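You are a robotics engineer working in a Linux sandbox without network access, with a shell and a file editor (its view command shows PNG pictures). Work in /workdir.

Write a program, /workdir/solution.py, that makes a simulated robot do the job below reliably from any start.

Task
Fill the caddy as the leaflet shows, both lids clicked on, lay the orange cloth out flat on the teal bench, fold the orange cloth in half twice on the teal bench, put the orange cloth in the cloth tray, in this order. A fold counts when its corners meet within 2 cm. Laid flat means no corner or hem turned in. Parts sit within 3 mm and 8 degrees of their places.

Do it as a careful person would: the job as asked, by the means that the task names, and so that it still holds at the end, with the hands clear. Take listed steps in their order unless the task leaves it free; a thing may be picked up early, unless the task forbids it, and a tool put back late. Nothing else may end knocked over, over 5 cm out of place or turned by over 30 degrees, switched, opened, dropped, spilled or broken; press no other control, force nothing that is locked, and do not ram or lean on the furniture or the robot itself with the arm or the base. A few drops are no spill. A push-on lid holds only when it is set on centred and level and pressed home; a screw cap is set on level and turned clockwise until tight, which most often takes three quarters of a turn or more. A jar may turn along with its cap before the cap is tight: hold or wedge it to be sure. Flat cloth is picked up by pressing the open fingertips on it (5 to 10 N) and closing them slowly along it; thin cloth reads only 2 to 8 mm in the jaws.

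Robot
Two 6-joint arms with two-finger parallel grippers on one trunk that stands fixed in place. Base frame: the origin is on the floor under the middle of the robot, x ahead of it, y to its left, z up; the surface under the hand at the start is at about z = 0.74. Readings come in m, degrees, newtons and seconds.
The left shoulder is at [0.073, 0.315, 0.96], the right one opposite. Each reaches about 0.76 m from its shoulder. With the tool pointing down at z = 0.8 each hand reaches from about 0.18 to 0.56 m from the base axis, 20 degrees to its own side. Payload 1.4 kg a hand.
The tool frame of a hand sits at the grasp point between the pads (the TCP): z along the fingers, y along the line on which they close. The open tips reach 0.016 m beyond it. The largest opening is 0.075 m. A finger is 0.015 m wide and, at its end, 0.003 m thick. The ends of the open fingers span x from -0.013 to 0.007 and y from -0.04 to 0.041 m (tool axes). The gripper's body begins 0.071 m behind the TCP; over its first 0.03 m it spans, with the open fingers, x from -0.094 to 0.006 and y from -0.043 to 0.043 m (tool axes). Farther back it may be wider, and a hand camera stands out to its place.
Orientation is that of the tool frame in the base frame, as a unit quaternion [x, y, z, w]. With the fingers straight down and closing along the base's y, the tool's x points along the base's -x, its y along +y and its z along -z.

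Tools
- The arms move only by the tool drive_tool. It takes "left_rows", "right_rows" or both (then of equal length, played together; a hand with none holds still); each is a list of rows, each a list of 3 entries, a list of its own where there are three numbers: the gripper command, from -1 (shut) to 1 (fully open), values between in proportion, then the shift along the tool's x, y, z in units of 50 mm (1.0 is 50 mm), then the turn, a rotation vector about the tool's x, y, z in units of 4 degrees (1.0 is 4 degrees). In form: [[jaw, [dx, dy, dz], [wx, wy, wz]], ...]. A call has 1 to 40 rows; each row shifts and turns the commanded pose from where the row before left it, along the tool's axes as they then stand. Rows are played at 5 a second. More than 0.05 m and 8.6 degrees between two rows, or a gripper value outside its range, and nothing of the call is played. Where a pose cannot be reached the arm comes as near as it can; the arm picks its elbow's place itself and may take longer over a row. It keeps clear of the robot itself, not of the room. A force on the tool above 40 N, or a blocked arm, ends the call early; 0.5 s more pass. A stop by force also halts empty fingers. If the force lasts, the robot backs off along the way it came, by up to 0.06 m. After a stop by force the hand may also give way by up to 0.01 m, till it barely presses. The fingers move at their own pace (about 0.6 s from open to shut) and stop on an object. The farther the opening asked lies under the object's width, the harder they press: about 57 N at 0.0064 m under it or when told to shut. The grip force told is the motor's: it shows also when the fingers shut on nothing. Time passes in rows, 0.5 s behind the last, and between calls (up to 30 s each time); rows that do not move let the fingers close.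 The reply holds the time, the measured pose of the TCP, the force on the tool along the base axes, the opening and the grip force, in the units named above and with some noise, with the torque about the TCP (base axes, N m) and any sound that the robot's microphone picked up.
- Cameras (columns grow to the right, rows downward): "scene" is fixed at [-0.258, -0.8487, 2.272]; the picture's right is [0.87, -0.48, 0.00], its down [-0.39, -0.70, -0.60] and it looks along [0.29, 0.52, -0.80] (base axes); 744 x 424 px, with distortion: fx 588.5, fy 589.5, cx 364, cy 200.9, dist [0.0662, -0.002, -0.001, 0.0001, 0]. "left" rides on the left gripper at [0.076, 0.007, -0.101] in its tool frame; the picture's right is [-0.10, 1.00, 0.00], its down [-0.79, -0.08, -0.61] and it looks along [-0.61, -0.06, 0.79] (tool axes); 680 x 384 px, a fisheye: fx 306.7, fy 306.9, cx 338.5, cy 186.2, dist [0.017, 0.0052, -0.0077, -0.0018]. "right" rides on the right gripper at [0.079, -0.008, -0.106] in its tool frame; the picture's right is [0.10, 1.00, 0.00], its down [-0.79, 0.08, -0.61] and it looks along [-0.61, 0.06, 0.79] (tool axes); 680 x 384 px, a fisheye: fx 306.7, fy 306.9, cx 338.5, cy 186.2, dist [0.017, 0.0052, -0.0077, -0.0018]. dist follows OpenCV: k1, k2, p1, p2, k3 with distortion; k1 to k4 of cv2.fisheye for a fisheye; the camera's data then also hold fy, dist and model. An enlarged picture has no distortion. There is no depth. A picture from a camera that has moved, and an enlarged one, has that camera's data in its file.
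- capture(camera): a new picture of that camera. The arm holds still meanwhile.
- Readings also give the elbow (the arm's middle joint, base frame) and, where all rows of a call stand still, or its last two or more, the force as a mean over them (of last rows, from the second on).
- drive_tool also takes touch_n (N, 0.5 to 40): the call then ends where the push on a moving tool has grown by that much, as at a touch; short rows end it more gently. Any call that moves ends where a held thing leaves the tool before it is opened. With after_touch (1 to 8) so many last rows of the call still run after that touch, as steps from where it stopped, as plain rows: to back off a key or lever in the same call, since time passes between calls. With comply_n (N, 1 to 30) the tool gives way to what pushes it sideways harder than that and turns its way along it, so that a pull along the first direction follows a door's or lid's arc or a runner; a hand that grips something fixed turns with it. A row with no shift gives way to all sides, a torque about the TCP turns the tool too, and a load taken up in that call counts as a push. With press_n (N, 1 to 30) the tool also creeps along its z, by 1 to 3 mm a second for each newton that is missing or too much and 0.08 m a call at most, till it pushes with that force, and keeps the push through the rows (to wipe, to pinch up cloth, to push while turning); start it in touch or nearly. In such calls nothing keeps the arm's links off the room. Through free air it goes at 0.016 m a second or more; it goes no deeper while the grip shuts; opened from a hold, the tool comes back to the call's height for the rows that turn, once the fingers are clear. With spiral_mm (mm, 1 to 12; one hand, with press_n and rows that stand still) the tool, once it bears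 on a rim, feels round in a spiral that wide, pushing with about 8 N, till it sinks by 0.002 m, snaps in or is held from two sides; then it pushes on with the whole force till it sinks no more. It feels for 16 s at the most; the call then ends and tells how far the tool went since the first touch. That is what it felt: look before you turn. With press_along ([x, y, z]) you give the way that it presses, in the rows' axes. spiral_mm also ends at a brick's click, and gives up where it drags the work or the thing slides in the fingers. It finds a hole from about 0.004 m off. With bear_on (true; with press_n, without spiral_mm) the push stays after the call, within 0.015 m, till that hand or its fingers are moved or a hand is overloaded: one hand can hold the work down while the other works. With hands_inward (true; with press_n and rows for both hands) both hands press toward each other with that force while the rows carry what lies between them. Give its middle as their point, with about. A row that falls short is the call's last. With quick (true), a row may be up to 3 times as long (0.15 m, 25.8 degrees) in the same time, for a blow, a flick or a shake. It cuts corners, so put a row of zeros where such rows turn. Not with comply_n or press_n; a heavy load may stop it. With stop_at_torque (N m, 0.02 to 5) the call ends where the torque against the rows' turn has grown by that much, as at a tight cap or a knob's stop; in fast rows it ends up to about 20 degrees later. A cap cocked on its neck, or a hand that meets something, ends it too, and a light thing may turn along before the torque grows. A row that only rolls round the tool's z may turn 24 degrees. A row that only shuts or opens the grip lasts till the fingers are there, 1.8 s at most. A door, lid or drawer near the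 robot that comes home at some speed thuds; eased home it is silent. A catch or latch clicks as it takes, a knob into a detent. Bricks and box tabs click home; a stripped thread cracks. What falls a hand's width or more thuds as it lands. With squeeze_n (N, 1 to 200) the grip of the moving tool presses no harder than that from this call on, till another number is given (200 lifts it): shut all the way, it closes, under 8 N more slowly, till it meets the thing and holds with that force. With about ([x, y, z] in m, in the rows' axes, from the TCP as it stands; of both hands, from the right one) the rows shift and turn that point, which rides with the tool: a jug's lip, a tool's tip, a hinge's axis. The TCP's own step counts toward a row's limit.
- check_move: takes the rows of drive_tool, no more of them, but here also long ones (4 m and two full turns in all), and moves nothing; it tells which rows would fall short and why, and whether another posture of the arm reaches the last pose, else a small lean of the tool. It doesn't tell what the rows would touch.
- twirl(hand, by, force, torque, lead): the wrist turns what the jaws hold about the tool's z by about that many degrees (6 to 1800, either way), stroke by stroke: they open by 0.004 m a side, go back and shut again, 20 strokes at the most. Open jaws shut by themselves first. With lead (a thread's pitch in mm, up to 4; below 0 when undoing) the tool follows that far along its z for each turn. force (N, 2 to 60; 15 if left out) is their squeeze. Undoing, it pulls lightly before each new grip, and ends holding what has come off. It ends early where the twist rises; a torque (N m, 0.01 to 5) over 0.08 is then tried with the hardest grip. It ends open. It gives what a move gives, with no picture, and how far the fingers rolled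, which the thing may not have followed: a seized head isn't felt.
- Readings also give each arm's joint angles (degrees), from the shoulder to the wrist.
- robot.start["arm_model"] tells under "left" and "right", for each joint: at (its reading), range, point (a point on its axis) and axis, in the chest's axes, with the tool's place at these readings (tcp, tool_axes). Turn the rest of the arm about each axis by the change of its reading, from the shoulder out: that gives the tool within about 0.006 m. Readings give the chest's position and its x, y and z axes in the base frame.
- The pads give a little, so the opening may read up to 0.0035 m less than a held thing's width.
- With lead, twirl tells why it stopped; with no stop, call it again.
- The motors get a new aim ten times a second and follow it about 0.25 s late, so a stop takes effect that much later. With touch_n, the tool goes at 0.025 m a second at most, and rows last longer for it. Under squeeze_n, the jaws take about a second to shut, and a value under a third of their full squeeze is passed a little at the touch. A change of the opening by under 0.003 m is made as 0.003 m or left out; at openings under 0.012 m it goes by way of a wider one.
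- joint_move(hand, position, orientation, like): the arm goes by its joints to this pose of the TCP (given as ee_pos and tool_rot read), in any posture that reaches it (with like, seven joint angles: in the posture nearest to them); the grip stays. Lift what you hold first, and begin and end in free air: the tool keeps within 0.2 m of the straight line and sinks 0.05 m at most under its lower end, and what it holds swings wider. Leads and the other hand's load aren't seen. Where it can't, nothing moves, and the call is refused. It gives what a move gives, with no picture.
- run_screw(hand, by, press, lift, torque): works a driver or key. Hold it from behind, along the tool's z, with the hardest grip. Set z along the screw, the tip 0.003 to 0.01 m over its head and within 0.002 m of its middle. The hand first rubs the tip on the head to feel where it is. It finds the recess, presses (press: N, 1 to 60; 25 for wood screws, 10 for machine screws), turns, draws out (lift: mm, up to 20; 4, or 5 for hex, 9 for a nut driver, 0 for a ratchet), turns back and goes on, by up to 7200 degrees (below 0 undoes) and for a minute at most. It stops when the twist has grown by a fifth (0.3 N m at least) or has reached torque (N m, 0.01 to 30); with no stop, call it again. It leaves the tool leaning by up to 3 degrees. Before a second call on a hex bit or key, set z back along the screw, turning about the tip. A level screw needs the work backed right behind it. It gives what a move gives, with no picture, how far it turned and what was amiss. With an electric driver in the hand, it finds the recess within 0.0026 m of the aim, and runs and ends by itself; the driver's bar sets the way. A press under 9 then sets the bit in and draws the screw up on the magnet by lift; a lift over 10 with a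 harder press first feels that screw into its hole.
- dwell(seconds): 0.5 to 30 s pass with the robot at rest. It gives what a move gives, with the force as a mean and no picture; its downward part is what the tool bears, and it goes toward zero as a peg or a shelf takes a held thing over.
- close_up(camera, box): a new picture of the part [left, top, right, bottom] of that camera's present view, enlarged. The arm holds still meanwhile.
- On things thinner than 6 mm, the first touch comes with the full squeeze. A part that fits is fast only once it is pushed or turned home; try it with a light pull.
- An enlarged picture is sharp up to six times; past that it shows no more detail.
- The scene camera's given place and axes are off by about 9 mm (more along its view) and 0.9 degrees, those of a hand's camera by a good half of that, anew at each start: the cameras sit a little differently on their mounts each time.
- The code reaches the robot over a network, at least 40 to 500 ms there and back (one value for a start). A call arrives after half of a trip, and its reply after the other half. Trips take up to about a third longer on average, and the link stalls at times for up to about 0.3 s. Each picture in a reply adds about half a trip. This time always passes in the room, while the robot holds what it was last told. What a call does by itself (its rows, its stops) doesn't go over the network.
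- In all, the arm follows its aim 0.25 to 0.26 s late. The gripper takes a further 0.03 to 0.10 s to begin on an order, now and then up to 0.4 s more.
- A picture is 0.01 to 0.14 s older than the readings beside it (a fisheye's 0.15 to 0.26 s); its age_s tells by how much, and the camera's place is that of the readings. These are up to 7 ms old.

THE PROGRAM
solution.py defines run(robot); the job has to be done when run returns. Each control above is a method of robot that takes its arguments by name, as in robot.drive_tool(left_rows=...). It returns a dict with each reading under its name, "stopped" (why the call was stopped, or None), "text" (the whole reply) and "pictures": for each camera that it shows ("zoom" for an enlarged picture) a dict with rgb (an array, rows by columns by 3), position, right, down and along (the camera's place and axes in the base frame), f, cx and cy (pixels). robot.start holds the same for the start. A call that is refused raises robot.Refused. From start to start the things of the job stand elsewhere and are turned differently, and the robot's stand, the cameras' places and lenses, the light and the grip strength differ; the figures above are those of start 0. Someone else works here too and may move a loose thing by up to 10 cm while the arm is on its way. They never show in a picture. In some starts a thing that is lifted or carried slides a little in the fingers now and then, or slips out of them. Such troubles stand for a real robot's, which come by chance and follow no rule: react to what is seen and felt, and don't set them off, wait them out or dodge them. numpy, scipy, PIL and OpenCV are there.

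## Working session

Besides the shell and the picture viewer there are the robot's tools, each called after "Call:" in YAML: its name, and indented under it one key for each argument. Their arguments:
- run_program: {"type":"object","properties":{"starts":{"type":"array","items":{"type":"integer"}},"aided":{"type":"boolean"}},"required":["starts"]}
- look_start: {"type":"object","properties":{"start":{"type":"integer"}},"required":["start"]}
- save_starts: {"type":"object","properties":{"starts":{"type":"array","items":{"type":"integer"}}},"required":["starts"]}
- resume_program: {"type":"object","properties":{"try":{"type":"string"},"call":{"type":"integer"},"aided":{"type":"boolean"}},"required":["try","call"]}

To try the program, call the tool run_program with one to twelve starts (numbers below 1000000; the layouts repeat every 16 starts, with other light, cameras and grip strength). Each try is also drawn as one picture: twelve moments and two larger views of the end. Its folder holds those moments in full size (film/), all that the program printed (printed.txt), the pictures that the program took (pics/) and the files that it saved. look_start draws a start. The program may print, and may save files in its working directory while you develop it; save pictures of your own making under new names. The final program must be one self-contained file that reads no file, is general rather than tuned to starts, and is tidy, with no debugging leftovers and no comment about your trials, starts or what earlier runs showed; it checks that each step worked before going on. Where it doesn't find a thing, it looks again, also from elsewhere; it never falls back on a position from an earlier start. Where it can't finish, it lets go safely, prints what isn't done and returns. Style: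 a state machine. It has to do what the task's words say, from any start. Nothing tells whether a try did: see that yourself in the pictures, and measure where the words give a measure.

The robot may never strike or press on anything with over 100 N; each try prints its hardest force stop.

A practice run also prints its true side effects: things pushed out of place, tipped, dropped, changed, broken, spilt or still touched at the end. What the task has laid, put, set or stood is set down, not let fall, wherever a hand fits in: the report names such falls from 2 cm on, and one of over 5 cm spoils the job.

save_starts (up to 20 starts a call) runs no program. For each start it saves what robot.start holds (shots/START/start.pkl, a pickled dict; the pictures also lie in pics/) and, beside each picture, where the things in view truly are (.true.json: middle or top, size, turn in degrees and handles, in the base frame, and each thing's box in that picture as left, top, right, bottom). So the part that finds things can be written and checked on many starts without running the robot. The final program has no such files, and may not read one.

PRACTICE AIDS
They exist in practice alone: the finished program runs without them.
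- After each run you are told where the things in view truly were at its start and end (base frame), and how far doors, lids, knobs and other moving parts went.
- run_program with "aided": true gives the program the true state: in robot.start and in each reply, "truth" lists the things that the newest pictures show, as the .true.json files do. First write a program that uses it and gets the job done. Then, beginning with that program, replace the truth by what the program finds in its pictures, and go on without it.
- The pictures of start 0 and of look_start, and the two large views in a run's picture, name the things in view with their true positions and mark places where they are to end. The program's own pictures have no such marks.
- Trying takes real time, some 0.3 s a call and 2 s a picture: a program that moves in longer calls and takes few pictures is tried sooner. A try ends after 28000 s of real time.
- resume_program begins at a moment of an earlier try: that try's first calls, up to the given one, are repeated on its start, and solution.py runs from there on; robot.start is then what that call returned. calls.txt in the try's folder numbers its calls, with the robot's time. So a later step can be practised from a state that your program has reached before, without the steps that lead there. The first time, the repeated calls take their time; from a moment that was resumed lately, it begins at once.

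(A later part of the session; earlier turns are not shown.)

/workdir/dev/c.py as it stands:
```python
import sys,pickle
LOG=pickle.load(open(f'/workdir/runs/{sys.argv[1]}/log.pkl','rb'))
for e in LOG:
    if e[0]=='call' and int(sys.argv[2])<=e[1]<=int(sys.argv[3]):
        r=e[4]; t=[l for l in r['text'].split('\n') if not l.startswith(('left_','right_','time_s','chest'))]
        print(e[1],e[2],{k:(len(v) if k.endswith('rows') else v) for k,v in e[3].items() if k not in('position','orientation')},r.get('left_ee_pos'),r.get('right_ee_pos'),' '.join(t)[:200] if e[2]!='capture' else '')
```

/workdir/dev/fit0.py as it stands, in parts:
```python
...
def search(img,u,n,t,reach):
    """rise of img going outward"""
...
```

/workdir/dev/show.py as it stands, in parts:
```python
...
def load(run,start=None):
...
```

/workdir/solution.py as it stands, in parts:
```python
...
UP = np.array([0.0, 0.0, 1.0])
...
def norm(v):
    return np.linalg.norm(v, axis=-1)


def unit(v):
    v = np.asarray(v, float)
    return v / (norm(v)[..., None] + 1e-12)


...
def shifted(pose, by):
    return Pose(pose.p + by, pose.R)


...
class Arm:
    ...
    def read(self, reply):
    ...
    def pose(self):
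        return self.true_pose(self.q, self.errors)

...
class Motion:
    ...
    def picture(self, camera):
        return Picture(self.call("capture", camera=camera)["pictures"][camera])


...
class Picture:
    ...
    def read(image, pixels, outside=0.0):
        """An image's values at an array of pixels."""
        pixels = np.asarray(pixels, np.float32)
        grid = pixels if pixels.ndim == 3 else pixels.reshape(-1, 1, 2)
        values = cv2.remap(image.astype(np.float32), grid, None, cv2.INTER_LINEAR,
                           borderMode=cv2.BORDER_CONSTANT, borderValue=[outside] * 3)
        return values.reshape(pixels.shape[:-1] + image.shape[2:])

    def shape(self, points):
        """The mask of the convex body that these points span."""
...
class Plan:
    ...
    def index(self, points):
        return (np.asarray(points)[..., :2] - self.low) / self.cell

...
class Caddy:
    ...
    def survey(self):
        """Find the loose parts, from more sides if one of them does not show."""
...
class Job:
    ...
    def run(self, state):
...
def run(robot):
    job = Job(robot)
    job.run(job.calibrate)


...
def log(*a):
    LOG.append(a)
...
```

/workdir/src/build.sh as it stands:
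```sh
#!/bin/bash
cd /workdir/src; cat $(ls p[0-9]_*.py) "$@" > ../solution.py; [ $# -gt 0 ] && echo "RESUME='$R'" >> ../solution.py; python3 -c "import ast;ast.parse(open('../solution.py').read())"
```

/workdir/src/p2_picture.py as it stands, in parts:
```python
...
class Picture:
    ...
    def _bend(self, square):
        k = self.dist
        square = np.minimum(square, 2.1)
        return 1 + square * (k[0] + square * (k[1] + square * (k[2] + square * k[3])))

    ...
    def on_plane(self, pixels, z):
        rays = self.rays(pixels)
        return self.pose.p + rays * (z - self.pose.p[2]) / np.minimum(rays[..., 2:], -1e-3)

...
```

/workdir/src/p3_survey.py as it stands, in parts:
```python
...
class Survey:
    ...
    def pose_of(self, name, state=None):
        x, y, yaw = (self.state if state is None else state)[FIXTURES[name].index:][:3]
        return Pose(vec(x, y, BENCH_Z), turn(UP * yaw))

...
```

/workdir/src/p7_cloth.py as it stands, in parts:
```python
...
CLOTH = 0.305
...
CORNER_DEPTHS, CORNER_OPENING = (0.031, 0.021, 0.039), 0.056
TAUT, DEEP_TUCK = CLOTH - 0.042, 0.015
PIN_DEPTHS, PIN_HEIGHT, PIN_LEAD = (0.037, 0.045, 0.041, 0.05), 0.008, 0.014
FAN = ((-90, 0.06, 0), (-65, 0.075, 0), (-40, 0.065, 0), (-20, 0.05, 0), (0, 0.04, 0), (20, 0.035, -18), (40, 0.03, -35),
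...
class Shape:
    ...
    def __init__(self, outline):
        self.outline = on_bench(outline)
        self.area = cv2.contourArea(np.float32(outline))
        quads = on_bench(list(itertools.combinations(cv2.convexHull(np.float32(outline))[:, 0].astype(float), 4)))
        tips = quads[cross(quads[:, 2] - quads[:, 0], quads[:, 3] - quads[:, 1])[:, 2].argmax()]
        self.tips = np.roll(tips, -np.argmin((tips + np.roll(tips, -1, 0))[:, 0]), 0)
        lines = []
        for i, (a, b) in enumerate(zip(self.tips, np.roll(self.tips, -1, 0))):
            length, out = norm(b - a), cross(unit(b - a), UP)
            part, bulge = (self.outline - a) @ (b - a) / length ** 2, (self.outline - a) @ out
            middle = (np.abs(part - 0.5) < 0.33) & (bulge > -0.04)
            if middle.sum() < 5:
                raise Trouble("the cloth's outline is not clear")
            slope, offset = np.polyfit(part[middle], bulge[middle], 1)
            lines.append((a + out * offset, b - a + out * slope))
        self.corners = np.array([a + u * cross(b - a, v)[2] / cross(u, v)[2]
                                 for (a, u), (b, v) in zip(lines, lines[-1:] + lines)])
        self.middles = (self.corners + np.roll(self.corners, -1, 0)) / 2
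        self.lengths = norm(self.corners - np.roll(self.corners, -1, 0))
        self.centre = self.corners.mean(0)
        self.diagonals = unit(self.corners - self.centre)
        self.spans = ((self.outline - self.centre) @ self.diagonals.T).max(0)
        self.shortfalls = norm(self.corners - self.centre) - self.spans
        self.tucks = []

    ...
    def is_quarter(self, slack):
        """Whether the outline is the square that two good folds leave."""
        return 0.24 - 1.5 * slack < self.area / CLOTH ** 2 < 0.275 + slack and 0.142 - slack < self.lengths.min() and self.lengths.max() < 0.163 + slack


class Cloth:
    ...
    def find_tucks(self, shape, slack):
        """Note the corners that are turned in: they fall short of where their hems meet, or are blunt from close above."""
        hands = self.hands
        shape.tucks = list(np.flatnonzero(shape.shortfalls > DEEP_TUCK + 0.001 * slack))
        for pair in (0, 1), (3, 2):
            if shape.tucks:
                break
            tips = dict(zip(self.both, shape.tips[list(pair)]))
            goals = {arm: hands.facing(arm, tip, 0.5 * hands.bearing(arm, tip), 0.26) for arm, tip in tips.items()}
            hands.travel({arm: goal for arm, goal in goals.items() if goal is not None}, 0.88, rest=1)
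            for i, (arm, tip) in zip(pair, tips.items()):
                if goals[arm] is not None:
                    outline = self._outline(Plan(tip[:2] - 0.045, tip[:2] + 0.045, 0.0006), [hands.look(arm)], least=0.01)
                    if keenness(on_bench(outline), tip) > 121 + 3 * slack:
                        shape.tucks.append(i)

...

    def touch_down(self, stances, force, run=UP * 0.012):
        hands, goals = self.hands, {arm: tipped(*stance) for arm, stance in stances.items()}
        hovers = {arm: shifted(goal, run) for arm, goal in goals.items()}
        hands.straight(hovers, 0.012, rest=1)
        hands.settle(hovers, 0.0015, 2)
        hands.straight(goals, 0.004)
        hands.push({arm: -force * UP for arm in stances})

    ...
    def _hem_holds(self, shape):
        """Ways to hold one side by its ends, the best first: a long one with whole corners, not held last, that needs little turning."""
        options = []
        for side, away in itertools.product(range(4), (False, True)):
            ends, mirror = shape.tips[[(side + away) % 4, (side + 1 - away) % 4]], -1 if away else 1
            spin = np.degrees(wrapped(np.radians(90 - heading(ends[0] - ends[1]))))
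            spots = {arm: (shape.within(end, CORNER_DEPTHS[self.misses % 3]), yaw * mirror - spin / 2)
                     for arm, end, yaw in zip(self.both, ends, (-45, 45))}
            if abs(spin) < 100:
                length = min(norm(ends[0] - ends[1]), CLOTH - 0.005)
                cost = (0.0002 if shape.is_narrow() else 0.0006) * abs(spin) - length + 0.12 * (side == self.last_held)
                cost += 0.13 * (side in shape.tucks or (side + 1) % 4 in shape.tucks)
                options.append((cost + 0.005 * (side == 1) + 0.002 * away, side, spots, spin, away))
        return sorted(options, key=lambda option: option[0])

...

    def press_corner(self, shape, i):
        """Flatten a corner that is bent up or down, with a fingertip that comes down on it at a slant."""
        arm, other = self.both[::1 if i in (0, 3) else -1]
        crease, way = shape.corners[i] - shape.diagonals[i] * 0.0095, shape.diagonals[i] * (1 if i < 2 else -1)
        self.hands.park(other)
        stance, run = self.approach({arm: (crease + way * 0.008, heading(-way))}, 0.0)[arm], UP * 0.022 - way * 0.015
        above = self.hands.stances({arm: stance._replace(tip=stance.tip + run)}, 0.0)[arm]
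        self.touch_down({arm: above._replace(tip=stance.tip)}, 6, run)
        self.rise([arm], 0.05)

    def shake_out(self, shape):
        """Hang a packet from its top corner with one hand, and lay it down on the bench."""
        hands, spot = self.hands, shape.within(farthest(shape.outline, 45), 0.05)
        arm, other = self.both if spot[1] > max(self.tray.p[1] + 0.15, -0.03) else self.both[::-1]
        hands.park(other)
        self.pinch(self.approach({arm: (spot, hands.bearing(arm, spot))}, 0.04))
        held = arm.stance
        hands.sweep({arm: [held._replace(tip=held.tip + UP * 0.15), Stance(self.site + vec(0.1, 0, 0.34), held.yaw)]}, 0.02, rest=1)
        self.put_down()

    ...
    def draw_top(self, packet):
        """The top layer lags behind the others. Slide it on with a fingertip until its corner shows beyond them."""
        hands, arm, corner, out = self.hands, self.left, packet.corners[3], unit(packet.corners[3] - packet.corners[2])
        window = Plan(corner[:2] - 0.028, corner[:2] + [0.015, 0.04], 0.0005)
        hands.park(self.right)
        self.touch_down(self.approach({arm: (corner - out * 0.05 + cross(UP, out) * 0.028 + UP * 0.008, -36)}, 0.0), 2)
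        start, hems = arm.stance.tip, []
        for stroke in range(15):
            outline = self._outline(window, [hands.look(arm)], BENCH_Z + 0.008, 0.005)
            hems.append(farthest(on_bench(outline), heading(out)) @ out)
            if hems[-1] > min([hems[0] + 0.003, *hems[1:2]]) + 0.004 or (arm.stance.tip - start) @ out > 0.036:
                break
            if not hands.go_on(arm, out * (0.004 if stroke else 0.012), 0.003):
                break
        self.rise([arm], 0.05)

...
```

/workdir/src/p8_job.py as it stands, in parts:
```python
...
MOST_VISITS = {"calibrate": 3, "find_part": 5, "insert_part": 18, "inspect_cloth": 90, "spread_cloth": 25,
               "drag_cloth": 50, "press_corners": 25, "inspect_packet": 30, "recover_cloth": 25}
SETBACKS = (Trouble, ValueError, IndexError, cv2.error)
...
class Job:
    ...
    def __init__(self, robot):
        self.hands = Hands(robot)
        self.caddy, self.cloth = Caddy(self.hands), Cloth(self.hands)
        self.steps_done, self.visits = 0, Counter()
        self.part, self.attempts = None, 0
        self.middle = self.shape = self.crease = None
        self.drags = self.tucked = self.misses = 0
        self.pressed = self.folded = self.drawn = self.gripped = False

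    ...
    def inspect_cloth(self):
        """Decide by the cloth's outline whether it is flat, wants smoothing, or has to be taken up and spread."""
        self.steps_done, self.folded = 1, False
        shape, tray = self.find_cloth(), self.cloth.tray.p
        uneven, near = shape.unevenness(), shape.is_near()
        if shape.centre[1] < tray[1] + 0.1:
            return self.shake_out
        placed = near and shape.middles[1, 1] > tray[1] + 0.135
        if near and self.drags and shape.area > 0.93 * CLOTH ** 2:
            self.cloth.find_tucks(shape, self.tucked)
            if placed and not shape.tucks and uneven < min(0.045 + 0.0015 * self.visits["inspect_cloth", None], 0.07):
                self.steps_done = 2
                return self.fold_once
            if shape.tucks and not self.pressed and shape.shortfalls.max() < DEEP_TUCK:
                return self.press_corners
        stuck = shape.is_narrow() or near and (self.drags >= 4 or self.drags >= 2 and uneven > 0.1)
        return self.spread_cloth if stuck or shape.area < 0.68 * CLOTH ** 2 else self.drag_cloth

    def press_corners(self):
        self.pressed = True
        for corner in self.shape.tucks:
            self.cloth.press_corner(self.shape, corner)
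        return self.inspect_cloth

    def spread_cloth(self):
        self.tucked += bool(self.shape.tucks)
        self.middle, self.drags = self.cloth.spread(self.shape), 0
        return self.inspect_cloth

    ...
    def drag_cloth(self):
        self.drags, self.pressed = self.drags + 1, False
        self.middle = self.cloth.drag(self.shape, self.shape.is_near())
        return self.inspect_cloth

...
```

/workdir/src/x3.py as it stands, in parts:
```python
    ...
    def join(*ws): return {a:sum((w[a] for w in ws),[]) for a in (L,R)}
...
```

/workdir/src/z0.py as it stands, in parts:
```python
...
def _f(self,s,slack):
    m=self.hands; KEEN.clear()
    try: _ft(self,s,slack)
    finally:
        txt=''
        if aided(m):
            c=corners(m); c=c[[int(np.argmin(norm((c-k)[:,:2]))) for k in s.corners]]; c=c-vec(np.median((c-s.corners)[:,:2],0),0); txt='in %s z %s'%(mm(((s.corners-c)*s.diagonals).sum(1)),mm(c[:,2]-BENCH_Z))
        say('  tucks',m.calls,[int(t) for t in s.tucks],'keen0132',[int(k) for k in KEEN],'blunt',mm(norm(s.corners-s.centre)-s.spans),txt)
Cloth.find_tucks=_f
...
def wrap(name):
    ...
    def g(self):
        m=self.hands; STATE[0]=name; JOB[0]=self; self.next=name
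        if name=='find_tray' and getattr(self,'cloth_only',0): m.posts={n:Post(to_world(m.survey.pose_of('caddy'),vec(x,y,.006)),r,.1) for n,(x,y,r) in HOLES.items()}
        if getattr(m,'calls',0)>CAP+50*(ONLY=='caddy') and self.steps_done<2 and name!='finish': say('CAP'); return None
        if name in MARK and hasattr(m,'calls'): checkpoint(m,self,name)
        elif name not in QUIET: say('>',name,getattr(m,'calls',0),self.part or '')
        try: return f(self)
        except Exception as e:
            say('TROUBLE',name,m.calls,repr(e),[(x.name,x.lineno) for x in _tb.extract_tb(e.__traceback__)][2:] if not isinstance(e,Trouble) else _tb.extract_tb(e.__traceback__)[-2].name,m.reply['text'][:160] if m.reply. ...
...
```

```bash
cd /workdir/runs; for s in 226 232 200 242 196 244 248 255 146 239; do echo == $s; grep -E "tucks|TROU|flaps|press_c|spread_cloth t|see (packet|tray)|shut w|CAP" 111_start$s/say.txt | sed -e 's/, /,/g' -e 's/A0.* open [0-9.]*//' -e 's/checkpoint//' -e 's/keen0132/k/' | cut -c1-125; done
```

```text
== 226
 42 spread_cloth t=0
 66 spread_cloth t=0
  tucks 128 [] k [91,93,101,109] blunt [-3,3,6,4] in [-7,-4,-3,-3] z [1,1,1,1]
  flaps l 138 w1.7 [[-140,16,1],[137,13,1]]
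  flaps r 139 w1.7 [[-137,-15,1],[140,-17,1]]
see packet 170  top 10 MAX 6 xy 5 [[0,-1,1],[1,-1,4],[2,-1,3],[-3,2,1]]
see packet 199  top 17 MAX 11 xy 11 [[1,-5,1],[-1,6,2],[1,1,2],[-2,-2,1]]
  shut w3.0 -2/1/15
TROUBLE take_packet 212 Trouble('not all layers are in the fingers') take_packet 
see packet 222  top 25 MAX 14 xy 14 [[1,-8,1],[-1,6,2],[1,2,2],[-2,-2,1]]
see packet 249  top 26 MAX 18 xy 18 [[2,-9,1],[-2,9,1],[1,3,1],[-1,-3,1]]
  shut w3.6 2/-1/13
TROUBLE take_packet 262 Trouble('not all layers are in the fingers') take_packet 
see packet 272  top 29 MAX 23 xy 23 [[5,-11,1],[-8,9,1],[1,4,1],[2,-3,1]]
see packet 299  top 28 MAX 24 xy 24 [[5,-11,1],[-9,9,0],[1,4,4],[2,-3,1]]
  shut w5.9 5/-1/13
see tray 321  top 17 MAX 7 xy 7 [[2,-3,5],[-3,4,6],[1,-1,6],[0,-1,5]]
== 232
 40 spread_cloth t=0
 66 spread_cloth t=0
 90 spread_cloth t=0
  tucks 130 [1] k [94,128] blunt [6,6,-14,5] in [3,3,-3,3] z [1,11,1,1]
 130 press_corners t=0
  tucks 150 [1] k [94,127] blunt [4,2,-11,1] in [1,0,0,0] z [1,11,1,1]
  tucks 185 [1] k [104,134] blunt [6,11,-5,5] in [7,9,-3,1] z [1,11,1,1]
 185 press_corners t=0
  tucks 205 [1] k [102,132] blunt [5,10,-7,4] in [6,6,-3,2] z [1,10,1,1]
 205 spread_cloth t=0
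  tucks 247 [0] k [131,96] blunt [4,3,0,7] in [4,-3,1,3] z [10,1,1,1]
 247 press_corners t=0
  tucks 265 [0] k [125,96] blunt [6,3,-2,2] in [3,-2,-3,0] z [10,1,1,1]
  tucks 300 [0] k [125,94] blunt [2,4,0,-1] in [2,-2,-3,-8] z [10,1,1,1]
CAP
== 200
 40 spread_cloth t=0
 67 spread_cloth t=0
  tucks 130 [0] k [134,90] blunt [7,2,4,5] in [9,-4,0,-1] z [10,1,1,1]
 130 press_corners t=0
  tucks 150 [0] k [127,91] blunt [4,2,3,5] in [4,-2,-3,-4] z [8,1,1,1]
  tucks 185 [0] k [128,90] blunt [3,3,3,3] in [3,-2,-2,-4] z [8,1,1,1]
 185 press_corners t=0
  tucks 204 [0] k [123,91] blunt [2,0,2,3] in [2,-3,-3,-5] z [9,1,1,1]
 204 spread_cloth t=0
TROUBLE spread_cloth 215 Trouble('the cloth is not in the fingers') shut 
  tucks 229 [0] k [125,90] blunt [2,7,1,-17] in [1,-5,-2,-11] z [9,1,1,10]
 229 spread_cloth t=0
  tucks 285 [0,1] k [] blunt [21,21,-4,3] in [27,41,7,9] z [1,1,8,8]
 285 spread_cloth t=0
TROUBLE spread_cloth 294 Trouble('the cloth is not in the fingers') shut 
CAP
== 242
 40 spread_cloth t=0
 66 spread_cloth t=0
 88 spread_cloth t=0
 141 spread_cloth t=0
  tucks 181 [1] k [94,131] blunt [3,13,-9,-2] in [-2,14,-7,-1] z [1,1,10,2]
 181 press_corners t=0
  tucks 201 [1] k [94,132] blunt [3,14,-8,-2] in [-4,14,-8,-1] z [1,1,10,2]
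  tucks 240 [] k [94,100,89,97] blunt [1,4,-7,-1] in [-2,-1,-8,-6] z [1,1,7,3]
  flaps l 250 w2.1 [[-139,15,1],[139,17,3]]
  flaps r 251 w1.9 [[-131,-15,1],[142,-10,7]]
see packet 286  top 17 MAX 8 xy 8 [[1,-4,1],[-1,2,3],[2,4,2],[-1,-2,2]]
see packet 313  top 16 MAX 16 xy 16 [[1,-8,1],[-1,8,1],[2,5,1],[-1,-5,1]]
  shut w8.1 -0/0/14
see tray 335  top 28 MAX 8 xy 8 [[3,-1,5],[-3,-3,8],[1,4,7],[0,-1,6]]
== 196
 38 spread_cloth t=0
 63 spread_cloth t=0
 87 spread_cloth t=0
  tucks 143 [0] k [126,104] blunt [0,4,5,2] in [6,2,0,-4] z [14,4,1,1]
 143 press_corners t=0
  tucks 167 [] k [119,104,102,105] blunt [0,3,5,3] in [2,1,-2,-4] z [10,4,1,1]
  flaps l 177 w2.0 [[-137,8,10],[139,13,1]]
  flaps r 178 w2.0 [[-137,-13,3],[138,-13,1]]
see packet 212  top 17 MAX 12 xy 6 [[1,-3,1],[-1,3,12],[1,0,11],[-1,0,2]]
see packet 239  top 17 MAX 16 xy 12 [[2,-5,1],[-3,6,12],[1,1,10],[0,-2,3]]
  shut w11.9 -3/-1/11
see tray 260  top 26 MAX 11 xy 6 [[1,1,5],[-1,-4,14],[-1,2,16],[1,2,7]]
== 244
 52 spread_cloth t=0
 75 spread_cloth t=0
 98 spread_cloth t=0
TROUBLE spread_cloth 107 Trouble('the cloth is not in the fingers') shut 
  tucks 159 [] k [91,96,96,100] blunt [1,-3,-2,2] in [-4,-3,-3,-6] z [1,6,7,1]
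  flaps l 171 w1.8 [[-142,21,1],[138,12,1]]
  flaps r 172 w1.8 [[-140,-12,7],[137,-18,6]]
see packet 204  top 20 MAX 23 xy 17 [[3,0,1],[1,7,18],[-6,-9,3],[1,2,1]]
see packet 230  top 17 MAX 23 xy 19 [[4,-1,1],[-1,10,16],[-6,-9,3],[2,1,1]]
  shut w4.2 -2/0/13
TROUBLE take_packet 243 Trouble('not all layers are in the fingers') take_packet 
see packet 253  top 24 MAX 24 xy 11 [[5,-1,1],[-2,4,24],[-5,-6,3],[2,2,1]]
see packet 278  top 23 MAX 24 xy 12 [[6,-2,1],[-3,6,23],[-6,-6,3],[3,2,1]]
  shut w4.0 3/1/14
see tray 300  top 27 MAX 22 xy 19 [[9,2,5],[-6,-10,16],[-7,5,7],[6,3,5]]
== 248
 40 spread_cloth t=0
 63 spread_cloth t=0
 85 spread_cloth t=0
 108 spread_cloth t=0
 130 spread_cloth t=0
TROUBLE drag_cloth 170 Trouble('the left hand finds no room at [0.573 0.114 0.741]') approach 
 179 spread_cloth t=0
  tucks 219 [2] k [] blunt [-2,6,15,12] in [0,11,0,10] z [1,1,1,1]
  tucks 258 [] k [88,99,110,114] blunt [2,4,8,4] in [0,-3,-4,0] z [1,1,1,1]
  flaps l 268 w1.9 [[-142,10,1],[136,12,1]]
  flaps r 269 w1.9 [[-139,-15,1],[137,-10,1]]
see packet 303  top 21 MAX 12 xy 11 [[3,-3,1],[-1,4,9],[-2,6,8],[1,-5,2]]
see packet 334  top 17 MAX 18 xy 18 [[5,-7,1],[-3,7,8],[-4,8,7],[2,-9,2]]
  shut w5.6 -1/-0/13
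TROUBLE take_packet 347 Trouble('not all layers are in the fingers') take_packet 
see packet 357  top 19 MAX 18 xy 17 [[4,-6,1],[-3,7,8],[-4,8,8],[2,-8,2]]
see packet 384  top 19 MAX 17 xy 16 [[5,-7,1],[-3,7,9],[-3,7,8],[3,-8,2]]
  shut w9.3 -2/0/14
see tray 405  top 28 MAX 20 xy 18 [[5,2,5],[2,-8,15],[-10,6,19],[2,0,6]]
== 255
 43 spread_cloth t=0
 68 spread_cloth t=0
 98 spread_cloth t=0
 157 spread_cloth t=0
  tucks 235 [] k [94,112,119,105] blunt [0,-1,2,7] in [1,5,-1,14] z [1,14,10,1]
  tucks 274 [3] k [92,111,121,100] blunt [-2,-6,3,8] in [0,0,-4,14] z [1,13,6,1]
 274 press_corners t=0
  tucks 298 [3] k [92,109,121,99] blunt [-3,-4,5,8] in [-1,0,-3,15] z [1,13,6,1]
CAP
== 146
 46 spread_cloth t=0
 68 spread_cloth t=0
  tucks 123 [] k [103,108,99,105] blunt [-1,14,3,2] in [3,27,-2,-2] z [9,1,8,1]
  tucks 161 [] k [102,97,92,104] blunt [-1,3,1,1] in [-2,-3,-1,-5] z [8,1,6,1]
  flaps l 171 w1.7 [[-137,19,8],[141,17,1]]
  flaps r 172 w1.7 [[-135,-10,1],[140,-11,8]]
see packet 201  top 16 MAX 20 xy 20 [[5,2,1],[-8,-12,5],[1,6,2],[4,3,1]]
see packet 231  top 17 MAX 20 xy 20 [[6,0,1],[-9,-10,6],[0,8,2],[5,1,1]]
  shut w6.2 -0/1/14
see tray 253  top 27 MAX 29 xy 29 [[6,7,5],[-10,-18,8],[-1,4,8],[5,7,5]]
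== 239
 39 spread_cloth t=0
 63 spread_cloth t=0
 84 spread_cloth t=0
 108 spread_cloth t=0
  tucks 148 [2] k [] blunt [3,2,24,0] in [-1,-1,36,-8] z [1,1,1,1]
  tucks 178 [2] k [] blunt [1,0,25,-3] in [2,-7,36,-6] z [1,1,1,2]
 178 spread_cloth t=0
TROUBLE spread_cloth 186 Trouble('the cloth is not in the fingers') shut 
  tucks 197 [2] k [] blunt [-1,-13,27,1] in [2,-15,35,-8] z [1,5,1,1]
 197 spread_cloth t=0
  tucks 257 [] k [92,92,105,110] blunt [-3,-8,11,1] in [-1,-10,0,-3] z [1,5,5,1]
  flaps l 267 w1.7 [[-139,19,1],[139,13,1]]
  flaps r 268 w1.7 [[-141,-14,4],[136,-12,5]]
see packet 300  top 19 MAX 19 xy 16 [[2,3,4],[7,4,18],[-3,-10,14],[-6,4,3]]
see packet 329  top 22 MAX 22 xy 15 [[3,1,2],[4,6,22],[-3,-8,14],[-5,2,2]]
  shut w10.6 -3/-2/10
see tray 351  top 25 MAX 19 xy 17 [[1,6,9],[7,-7,16],[-3,-6,19],[-5,6,8]]
```

```bash
cd /workdir/runs; for s in 146 244 239 248; do echo == $s; grep -E "^  top|far|seen" 111_start$s/say.txt | sed -e 's/, /,/g' -e 's/cam \[[^]]*\]//' | cut -c1-130 | head -16; done; grep -h -i -E "TROU|stopped" 111_start255/say.txt | cut -c1-200; cd ../dev; python3 c.py 111_start255 0 400 | grep -i -E "stopp|force" | grep -v "held thing" | cut -c1-260 | head -4
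```

```text
== 146
  far 182 held [67,120,28] 61/4/-35  [[143,156,1],[178,57,2],[196,72,1],[142,155,2]]
     seen 182 [144,155]
  far 187 held [30,139,21] 82/-1/-35  [[143,156,1],[155,108,3],[168,126,1],[143,156,2]]
     seen 187 [169,125]
  far 189 held [15,152,24] 82/0/-35  [[143,156,1],[142,136,4],[152,153,1],[142,157,1]]
     seen 189 [153,153]
  top 209 l -36/-0 tip [-29,-50,3] hem 1.2 [[4,-6,1],[-9,-20,5],[0,-2,2],[3,-5,1]]
  top 211 l -36/1 tip [-28,-47,2] hem 4.0 [[4,-6,1],[-9,-20,5],[0,-2,2],[3,-5,1]]
  top 213 l -36/1 tip [-28,-47,2] hem 4.8 [[4,-6,1],[-9,-20,5],[0,-2,2],[3,-5,1]]
  top 215 l -36/1 tip [-28,-46,2] hem 5.0 [[4,-6,1],[-9,-20,5],[0,-2,2],[3,-5,1]]
  top 217 l -36/2 tip [-29,-45,2] hem 5.8 [[4,-6,1],[-9,-20,5],[0,-1,2],[3,-5,1]]
  top 219 l -36/2 tip [-29,-44,2] hem 6.5 [[4,-6,1],[-9,-20,5],[0,-1,2],[3,-5,1]]
  top 221 l -36/2 tip [-30,-41,2] hem 6.8 [[4,-6,1],[-9,-19,6],[-1,-1,2],[3,-5,1]]
  top 223 l -36/2 tip [-30,-39,2] hem 9.0 [[4,-6,1],[-10,-17,7],[-2,1,2],[3,-5,1]]
== 244
  far 182 held [62,116,14] 62/3/-35  [[144,154,1],[191,61,10],[176,54,1],[143,155,1]]
     seen 182 [144,154]
  far 187 held [29,137,20] 82/-1/-35  [[144,154,1],[165,118,17],[155,119,1],[141,156,1]]
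     seen 187 [164,118]
  far 189 held [19,158,23] 82/1/-35  [[144,154,1],[156,151,16],[147,135,2],[142,156,1]]
     seen 189 [156,150]
  top 212 l -36/-0 tip [-28,-50,4] hem 4.5 [[3,-4,1],[1,2,18],[-6,-13,3],[1,-2,1]]
  top 214 l -36/1 tip [-27,-47,2] hem 6.5 [[3,-4,1],[0,2,20],[-6,-12,3],[1,-2,1]]
  top 216 l -36/1 tip [-28,-46,2] hem 6.7 [[3,-4,1],[0,2,20],[-6,-12,3],[1,-2,1]]
  top 218 l -36/2 tip [-28,-45,2] hem 7.0 [[3,-4,1],[0,2,20],[-6,-12,3],[1,-2,1]]
  top 220 l -36/2 tip [-28,-44,2] hem 8.2 [[3,-4,1],[0,2,20],[-6,-12,3],[1,-2,1]]
  top 222 l -36/1 tip [-29,-40,2] hem 11.5 [[3,-4,1],[-2,5,19],[-6,-12,3],[1,-2,1]]
  top 260 l -36/-0 tip [-30,-49,3] hem 1.0 [[2,-5,1],[-5,-2,25],[-8,-10,3],[-1,-2,1]]
  top 262 l -37/0 tip [-29,-47,2] hem 2.5 [[2,-5,1],[-5,-2,25],[-8,-10,3],[-1,-2,1]]
  top 264 l -37/1 tip [-29,-46,2] hem 3.0 [[2,-5,1],[-5,-2,25],[-8,-10,3],[-1,-2,1]]
  top 266 l -37/1 tip [-29,-45,2] hem 3.2 [[2,-5,1],[-5,-1,25],[-8,-10,3],[-1,-2,1]]
== 239
  far 278 held [62,119,24] 62/16/-35  [[143,156,7],[197,79,14],[181,74,13],[139,154,5]]
     seen 278 [141,156]
  far 281 held [29,139,23] 82/4/-35  [[143,156,7],[168,132,16],[157,121,12],[137,156,5]]
     seen 281 [165,132]
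  far 286 held [17,146,20] 82/4/-35  [[144,156,4],[151,157,18],[141,144,15],[136,157,3]]
     seen 286 [147,158]
  top 309 l -36/-0 tip [-31,-48,4] hem 0.5 [[-2,0,4],[0,-1,24],[-9,-13,16],[-10,1,3]]
  top 311 l -35/-0 tip [-30,-45,2] hem 3.5 [[-2,0,4],[-6,-6,32],[-12,-16,19],[-10,1,3]]
  top 313 l -36/0 tip [-30,-44,2] hem 4.0 [[-2,0,4],[-6,-7,32],[-12,-17,18],[-10,1,3]]
  top 315 l -36/1 tip [-31,-43,2] hem 4.5 [[-2,0,4],[-7,-8,32],[-12,-17,18],[-10,1,3]]
  top 317 l -36/1 tip [-31,-42,2] hem 5.0 [[-2,0,4],[-6,-8,31],[-12,-17,17],[-10,1,3]]
  top 319 l -36/1 tip [-32,-40,2] hem 6.5 [[-2,0,3],[-6,-8,31],[-12,-16,17],[-10,1,2]]
  top 321 l -36/1 tip [-32,-36,2] hem 9.0 [[-2,0,1],[-7,-5,31],[-13,-13,17],[-10,1,1]]
== 248
  far 279 held [66,125,29] 61/5/-35  [[139,155,6],[192,75,5],[192,76,4],[141,150,5]]
     seen 279 [142,156]
  far 284 held [30,142,22] 82/-1/-35  [[140,156,3],[164,123,7],[163,125,7],[141,151,3]]
     seen 284 [166,126]
  far 289 held [17,156,24] 82/0/-35  [[141,156,1],[152,147,10],[151,149,9],[138,155,2]]
     seen 289 [154,150]
  top 312 l -36/-0 tip [-28,-50,3] hem 1.8 [[3,-10,1],[-2,-3,9],[-3,-1,9],[0,-12,2]]
  top 314 l -36/1 tip [-28,-48,3] hem 3.5 [[3,-10,1],[-2,-3,10],[-3,-1,9],[0,-12,2]]
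  top 316 l -35/1 tip [-28,-48,3] hem 4.0 [[3,-10,1],[-2,-3,10],[-4,-1,9],[0,-12,2]]
  top 318 l -35/2 tip [-29,-47,3] hem 4.0 [[3,-10,1],[-2,-3,10],[-4,-1,9],[0,-12,2]]
  top 320 l -35/2 tip [-29,-46,3] hem 4.7 [[3,-10,1],[-3,-2,10],[-4,-1,9],[0,-12,2]]
  top 322 l -35/2 tip [-30,-43,3] hem 6.0 [[3,-10,1],[-5,-1,13],[-6,1,12],[0,-12,2]]
  top 324 l -35/2 tip [-30,-41,3] hem 7.5 [[3,-10,1],[-5,0,12],[-6,2,12],[0,-12,2]]
  top 326 l -35/2 tip [-30,-37,3] hem 10.5 [[3,-10,1],[-6,3,12],[-8,4,12],[0,-12,2]]
  top 366 l -36/-0 tip [-27,-50,4] hem 5.2 [[3,-15,1],[-4,-2,8],[-5,-1,8],[1,-17,2]]
  top 368 l -35/1 tip [-27,-48,3] hem 6.0 [[3,-15,1],[-4,-2,8],[-5,-1,8],[1,-17,2]]
144 drive_tool {'left_rows': 8, 'right_rows': 8} [0.408, 0.2025, 0.7947] [0.2952, -0.0417, 0.7787] left joints allow a turn about the tool's z of: [120.0, -120.0] right joints allow a turn about the tool's z of: [120.0, -120.0] stops so far: 1, the hardest at 
```

```bash
cd /workdir/dev; python3 tv.py 111:146 111:244 111:248 111:239 2>&1 | tail -3
```

```text
(no output)
```

View /workdir/v/a.png

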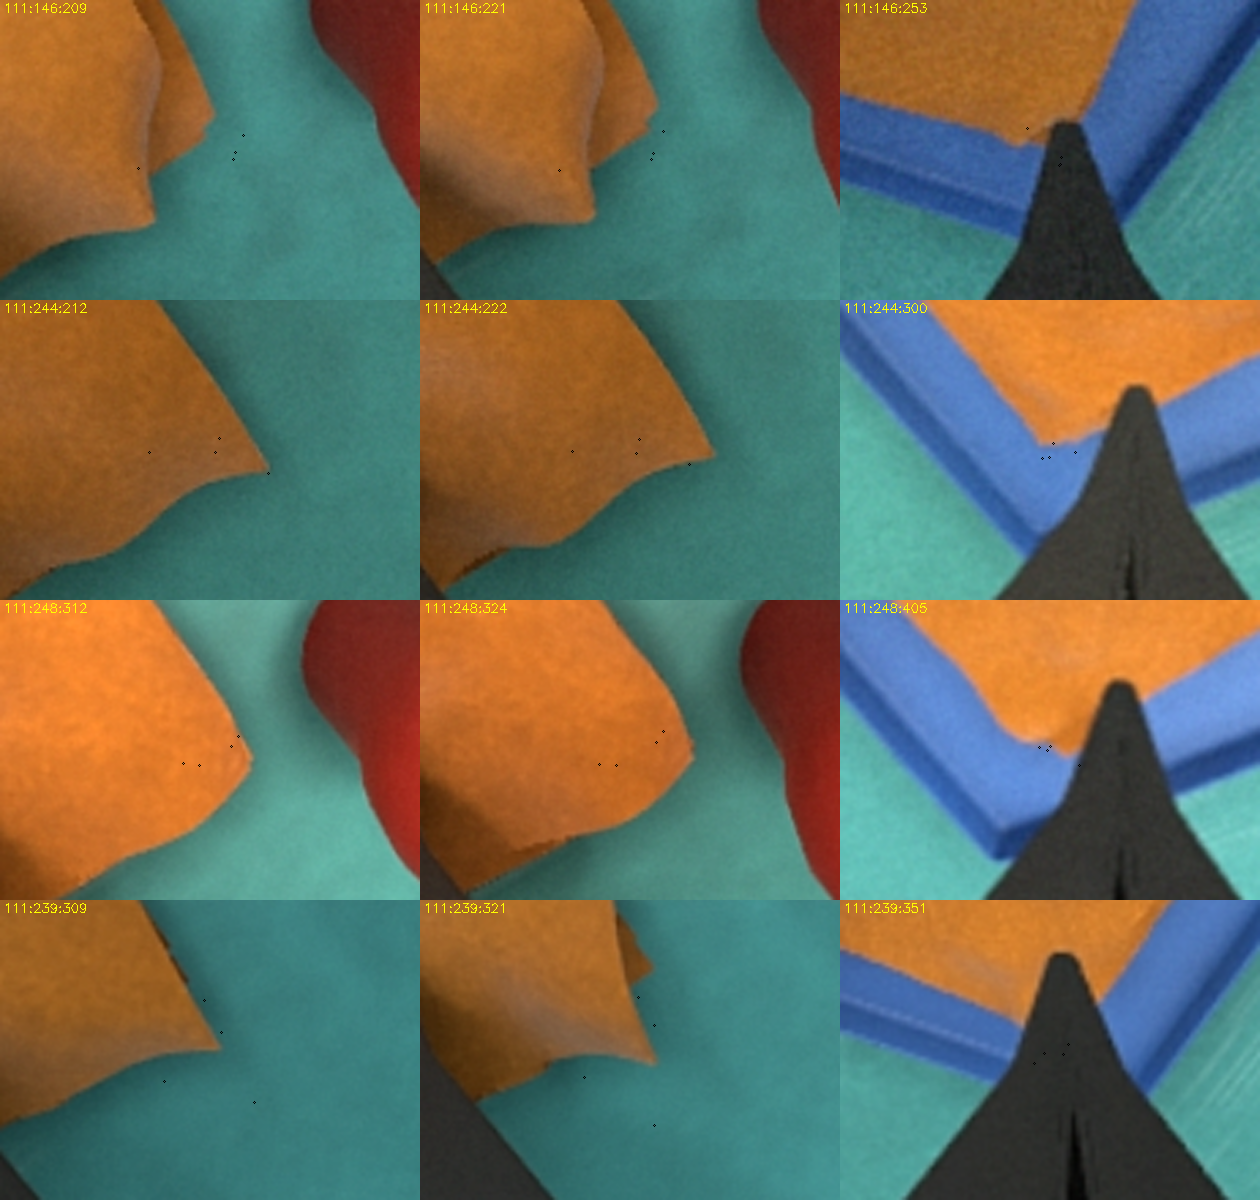

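```bash
cd /workdir/src; cp p7_cloth.py old7_111.txt; cp p8_job.py old8_111.txt; python3 - <<'E'
s=open('p7_cloth.py').read()
def rep(a,b):
    global s
    assert s.count(a)==1,a
    s=s.replace(a,b)
a=s.index("    def press_corner("); b=s.index("    def shake_out(")
s=s[:a]+s[b:]
rep("def touch_down(self, stances, force, run=UP * 0.012):","def touch_down(self, stances, force):")
rep("shifted(goal, run)","shifted(goal, UP * 0.012)")
rep("TAUT, DEEP_TUCK = CLOTH - 0.042, 0.015\n","TAUT = CLOTH - 0.042\n")
rep("        self.shortfalls = norm(self.corners - self.centre) - self.spans\n","")
rep("shape.shortfalls > DEEP_TUCK + 0.001 * slack","norm(shape.corners - shape.centre) - shape.spans > 0.0125 + 0.001 * slack")
rep("> 121 + 3 * slack","> 121 + 5 * slack")
rep("*hems[1:2]]) + 0.004","*hems[1:2]]) + 0.006")
open('p7_cloth.py','w').write(s)
s=open('p8_job.py').read()
rep("self.pressed = self.folded","self.folded")
rep("""            if shape.tucks and not self.pressed and shape.shortfalls.max() < DEEP_TUCK:
                return self.press_corners
""","")
a=s.index("    def press_corners("); b=s.index("    def spread_cloth(")
s=s[:a]+s[b:]
rep("self.drags, self.pressed = self.drags + 1, False","self.drags += 1")
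rep(' "press_corners": 25,','')
open('p8_job.py','w').write(s)
E
R= ./build.sh dbg.py x0.py z0.py; cd ../dev; KE='[90,90,130,90]' S='[(.09,.11,10)]+[(.152,.152)]*5+[(.076,.076)]*20' XY=.54,0 G="TROU|EXC|calls|done" W=150 bash dry.sh 0 | tr '|' '\n' | head -8; cd ../src; R= ./build.sh; cd ..; cp solution.py sol_112.py; python3 - <<'E'
import ast,re,builtins,runpy
src=open('/workdir/solution.py').read(); t=ast.parse(src)
g=runpy.run_path('/workdir/solution.py')
names=set()
for n in ast.walk(t):
    if isinstance(n,(ast.FunctionDef,ast.ClassDef)): names.add(n.name)
    if isinstance(n,ast.Name) and isinstance(n.ctx,ast.Store): names.add(n.id)
    if isinstance(n,ast.arg): names.add(n.arg)
    if isinstance(n,ast.Attribute) and isinstance(n.ctx,ast.Store): names.add(n.attr)
    if isinstance(n,ast.alias): names.add((n.asname or n.name).split('.')[0])
    if isinstance(n,ast.ExceptHandler) and n.name: names.add(n.name)
print('once:',[n for n in names if len(re.findall(r'\b'+n+r'\b',src))<2])
print('undefined:',{n.id for n in ast.walk(t) if isinstance(n,ast.Name) and n.id not in names and not hasattr(builtins,n.id)})
print(len(src.splitlines()), max(map(len,src.splitlines())), [l for l in src.splitlines() if re.search(r'open\(|pickle|truth|say\(|#(?! -)',l)])
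E
sed -n 1,30p solution.py
```

```text
== 0
The job is done. 
 calls 341 t 538 
 TROUBLE take_packet 206 Trouble('not all layers are in the fingers') take_packet  
 TROUBLE take_packet 258 Trouble('not all layers are in the fingers') take_packet  
 TROUBLE take_packet 310 Trouble('not all layers are in the fingers') take_packet  
 
once: ['on_plane']
undefined: set()
2267 152 []
"""Fill the cleaning caddy, then flatten the cloth, fold it twice and put it in the tray."""
import itertools
import re
from collections import Counter, namedtuple
from contextlib import suppress

import cv2
import numpy as np
from scipy.linalg import block_diag
from scipy.ndimage import gaussian_filter1d
from scipy.spatial.transform import Rotation

BENCH_Z = 0.74
HANDS = ("left", "right")
OPEN = 0.075
TIP = 0.015
UP = np.array([0.0, 0.0, 1.0])


class Trouble(Exception):
    """A step did not work; the state machine decides whether to try again."""


# ------------------------------------------------------------------ geometry

Pose = namedtuple("Pose", "p R")
Stance = namedtuple("Stance", "tip yaw lean roll", defaults=(0.0, 0.0))


def vec(*parts):
```

```bash
cd /workdir/src; sed -n 1,105p p2_picture.py; grep -n "Picture(" p*.py; grep -n "zoom\|fisheye" p*.py; awk 'length>135 {print FILENAME": "FNR": "length}' p[0-9]_*.py
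```

```text
# ------------------------------------------------------------------ pictures

HUES = {"red": (-12, 14), "orange": (17, 39), "tan": (17, 39), "yellow": (42, 68), "green": (100, 150),
        "teal": (155, 194), "blue": (200, 235)}
Outline = namedtuple("Outline", "points tangents inward")
Edges = namedtuple("Edges", "points misses slopes tried")


class Picture:
    """A picture with its lens and the pose of its camera."""

    def __init__(self, data):
        self.rgb = data["rgb"]
        self.pose = Pose(np.array(data["position"], float),
                         squared_up(np.array([data["right"], data["down"], data["along"]]).T))
        self.focal = np.array([data["f"], data.get("fy", data["f"])])
        self.centre = np.array([data["cx"], data["cy"]])
        self.fisheye = data.get("model") == "fisheye"
        self.dist = np.array(data.get("dist", np.zeros(4)), float)
        self.size = np.array(self.rgb.shape[1::-1])
        self.zoom = self.focal[0] / 307
        smooth = cv2.GaussianBlur(self.rgb.astype(np.float32) / 255, (0, 0), 0.7)
        self.hue, self.saturation, self.value = cv2.split(cv2.cvtColor(smooth, cv2.COLOR_RGB2HSV))
        light = (self.rgb.astype(np.float32) / 255) ** 2.2
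        self.light = cv2.GaussianBlur(light, (0, 0), 0.7) * (100 / np.percentile(light[::4, ::4, 1], 70))
        self.tints = self.light @ np.float32([[1.5, 0, 0], [-0.35, -1, 0.4], [0, 1, 0]])
        self.clear = np.zeros(self.rgb.shape[:2], np.uint8)
        self.clear[2:-2, 2:-2] = 1
        if self.fisheye:
            rows, columns = np.indices(self.clear.shape)
            self.clear[np.hypot(columns - self.centre[0], rows - self.centre[1]) > 1.06 * self.focal[0]] = 0

    def _bend(self, square):
        k = self.dist
        square = np.minimum(square, 2.1)
        return 1 + square * (k[0] + square * (k[1] + square * (k[2] + square * k[3])))

    def project(self, points):
        local = to_local(self.pose, points)
        flat, depth = local[..., :2], local[..., 2:]
        if self.fisheye:
            off = norm(flat)[..., None] + 1e-12
            angle = np.arctan2(off, depth)
            return flat / off * angle * self._bend(angle ** 2) * self.focal + self.centre
        return flat / np.maximum(depth, 1e-3) * self.focal + self.centre

    def rays(self, pixels):
        flat = (np.asarray(pixels, float) - self.centre) / self.focal
        if not self.fisheye:
            return unit(np.concatenate([flat, np.ones_like(flat[..., :1])], -1)) @ self.pose.R.T
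        angle = off = norm(flat)[..., None] + 1e-12
        for _ in range(5):
            angle = off / self._bend(angle ** 2)
        return np.concatenate([flat / off * np.sin(angle), np.cos(angle)], -1) @ self.pose.R.T

    def on_plane(self, pixels, z):
        rays = self.rays(pixels)
        return self.pose.p + rays * (z - self.pose.p[2]) / np.minimum(rays[..., 2:], -1e-3)

    def colour(self, name):
        """The mask of one colour."""
        if name == "dark":
            return (self.value < 0.42) & (self.saturation < 0.33)
        if name == "pale":
            return (self.value > 0.3) & (self.saturation < 0.29)
        if name == "bare":
            return self.saturation < 0.33
        low, high = HUES[name]
        floor = {"teal": 0.28, "orange": 0.55, "yellow": 0.5, "red": 0.45}.get(name, 0.38)
        return ((self.hue - low) % 360 < high - low) & (self.saturation > floor) & (self.value > 0.12)

    def mix(self, *weights):
        """A weighted sum of the channels, in linear light scaled to the picture's middle brightness."""
        return self.light @ np.float32(weights)

    @staticmethod
    def read(image, pixels, outside=0.0):
        """An image's values at an array of pixels."""
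        pixels = np.asarray(pixels, np.float32)
        grid = pixels if pixels.ndim == 3 else pixels.reshape(-1, 1, 2)
        values = cv2.remap(image.astype(np.float32), grid, None, cv2.INTER_LINEAR,
                           borderMode=cv2.BORDER_CONSTANT, borderValue=[outside] * 3)
        return values.reshape(pixels.shape[:-1] + image.shape[2:])

    def shape(self, points):
        """The mask of the convex body that these points span."""
        mask = np.zeros_like(self.clear)
        points = points[to_local(self.pose, points)[:, 2] > (-0.02 if self.fisheye else 0.005)]
        if len(points) > 2:
            pixels = np.rint(self.project(points).clip(-20000, 20000)).astype(np.int32)
            cv2.fillConvexPoly(mask, cv2.convexHull(pixels), 1)
        return mask

    def hide(self, points):
        self.clear[self.shape(points) > 0] = 0

    def edges(self, image, outline, reach, floor):
        """Find where an image rises on the way out across an outline; any change counts in a colour image."""
        points, tangents, inward = outline
        at = self.project(points)
        along = unit(self.project(points + tangents * 1e-4) - at)
        out = along[:, ::-1] * [1, -1]
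        out *= -np.sign(((self.project(points + inward * 1e-4) - at) * out).sum(1))[:, None]
p1_arm.py:115:        camera = Picture(start["pictures"][name]).pose
p1_arm.py:378:        return Picture(self.call("capture", camera=camera)["pictures"][camera])
p2_picture.py:20:        self.fisheye = data.get("model") == "fisheye"
p2_picture.py:23:        self.zoom = self.focal[0] / 307
p2_picture.py:31:        if self.fisheye:
p2_picture.py:43:        if self.fisheye:
p2_picture.py:51:        if not self.fisheye:
p2_picture.py:90:        points = points[to_local(self.pose, points)[:, 2] > (-0.02 if self.fisheye else 0.005)]
p3_survey.py:167:            found = [picture.edges(contrast, placed(pose, outline), reach * picture.zoom, 1.5)]
p3_survey.py:170:                found.append(picture.edges(green, placed(pose, rims), reach * picture.zoom, 1.0))
p3_survey.py:171:            misses = np.hstack([edges.misses for edges in found]) / picture.zoom
p3_survey.py:172:            slopes = np.vstack([self._slopes(picture, edges, name, state) for edges in found]) / picture.zoom
p5_parts.py:79:        found = [picture.edges(picture.tints, placed(pose, outline), reach * picture.zoom, 2.0)
p5_parts.py:81:        zooms = np.hstack([[picture.zoom] * len(edges.misses) for picture, edges in zip(pictures, found)])
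p5_parts.py:82:        misses = np.hstack([edges.misses for edges in found]) / zooms
p5_parts.py:84:                            for edges in found]) / zooms[:, None]
p7_cloth.py: 78: 152
p7_cloth.py: 209: 137
```

```bash
cd /workdir/src; python3 - <<'E'
def edit(f,*pairs):
    s=open(f).read()
    for a,b in pairs:
        assert s.count(a)==1,(f,a)
        s=s.replace(a,b)
    open(f,'w').write(s)
edit('p2_picture.py',
('"""A picture with its lens and the pose of its camera."""','"""A hand camera\'s picture with its fisheye lens and its pose."""'),
('data.get("fy", data["f"])','data["fy"]'),
('        self.fisheye = data.get("model") == "fisheye"\n',''),
('data.get("dist", np.zeros(4))','data["dist"]'),
('        self.zoom = self.focal[0] / 307\n',''),
('''        if self.fisheye:
            rows, columns = np.indices(self.clear.shape)
            self.clear[''','''        rows, columns = np.indices(self.clear.shape)
        self.clear['''),
('''        if self.fisheye:
            off = norm(flat)[..., None] + 1e-12
            angle = np.arctan2(off, depth)
            return flat / off * angle * self._bend(angle ** 2) * self.focal + self.centre
        return flat / np.maximum(depth, 1e-3) * self.focal + self.centre
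''','''        off = norm(flat)[..., None] + 1e-12
        angle = np.arctan2(off, depth)
        return flat / off * angle * self._bend(angle ** 2) * self.focal + self.centre
'''),
('''        if not self.fisheye:
            return unit(np.concatenate([flat, np.ones_like(flat[..., :1])], -1)) @ self.pose.R.T
''',''),
('''    def on_plane(self, pixels, z):
        rays = self.rays(pixels)
        return self.pose.p + rays * (z - self.pose.p[2]) / np.minimum(rays[..., 2:], -1e-3)

''',''),
('(-0.02 if self.fisheye else 0.005)','-0.02'))
s=open('p3_survey.py').read().replace(' * picture.zoom','').replace(' / picture.zoom',''); open('p3_survey.py','w').write(s)
s=open('p5_parts.py').read().replace(' * picture.zoom','').replace(' / zooms[:, None]','').replace(' / zooms','')
s=''.join(l for l in s.splitlines(True) if 'zooms =' not in l); open('p5_parts.py','w').write(s)
edit('p7_cloth.py',
('''        return 0.24 - 1.5 * slack < self.area / CLOTH ** 2 < 0.275 + slack and 0.142 - slack < self.lengths.min() and self.lengths.max() < 0.163 + slack
''','''        return (0.24 - 1.5 * slack < self.area / CLOTH ** 2 < 0.275 + slack
                and 0.142 - slack < self.lengths.min() and self.lengths.max() < 0.163 + slack)
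'''),
("Ways to hold one side by its ends, the best first: a long one with whole corners, not held last, that needs little turning.","Ways to hold a side by its ends. Best is a long one with whole corners, not held last, that needs little turning."))
E
grep -n "\.rays(\|\.size\b" p[0-9]_*.py; sed -n 74,84p p5_parts.py; R= ./build.sh; cd /tmp; cat > rp.py <<'E'
import pickle,runpy,sys,numpy as np,time
LOG=pickle.load(open('/workdir/runs/111_start155/log.pkl','rb')); calls=[e for e in LOG if e[0]=='call'][:72]; del LOG
class Done(BaseException): pass
class R:
    class Refused(Exception): pass
    n=0; worst=0
    def __getattr__(s,name):
        def f(**a):
            if s.n==len(calls): raise Done
            e=calls[s.n]; s.n+=1
            if e[2]!=name: print('differs at',s.n,name,e[2]); raise Done
            return e[4]
        return f
r=R(); r.start=pickle.load(open('/workdir/shots/155/start.pkl','rb'))
g=runpy.run_path('/workdir/solution.py'); job=g['Job'](r)
try: job.run(job.calibrate)
except Done: print('calls',r.n,job.caddy.seated,job.hands.survey.pose_of('caddy').p,{k:v.p.round(3) for k,v in job.caddy.parts.poses.items()})
E
```

```text
p2_picture.py:21:        self.size = np.array(self.rgb.shape[1::-1])
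    for picture in pictures:
        outline = kind.outline(to_local(pose, picture.pose.p) / scale)
        shows = ~blocked(to_world(pose, outline.points), picture.pose.p)
        outlines.append(Outline(*(rows[shows] * scale for rows in outline)))
    for reach in reaches:
        found = [picture.edges(picture.tints, placed(pose, outline), reach, 2.0)
                 for picture, outline in zip(pictures, outlines)]
        misses = np.hstack([edges.misses for edges in found])
        slopes = np.vstack([np.hstack([edges.slopes @ start.R, cross(edges.points - pose.p, edges.slopes) @ start.R[:, :2]])
                            for edges in found])
        step = robust_step(misses, slopes, offset, information, reach / 3, 0.25 * reach)[0]
```

Call:
save_starts:
  starts: [155]

```text
shots/155: start.pkl, pics/000_scene.true.json, pics/000_right.true.json, pics/000_left.true.json
```

```bash
cd /tmp; time python3 rp.py
```

```text
calls 72 ['dispenser'] [0.53405396 0.30472543 0.74      ] {'blower': array([0.352, 0.257, 0.74 ]), 'dropper': array([0.44 , 0.449, 0.74 ]), 'tube': array([0.311, 0.452, 0.74 ]), 'green lid': array([0.418, 0.235, 0.74 ]), 'steel lid': array([0.597, 0.149, 0.74 ]), 'dispenser': array([0.539, 0.368, 0.745])}
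real	0m8.749s
user	0m8.518s
sys	0m0.255s
```

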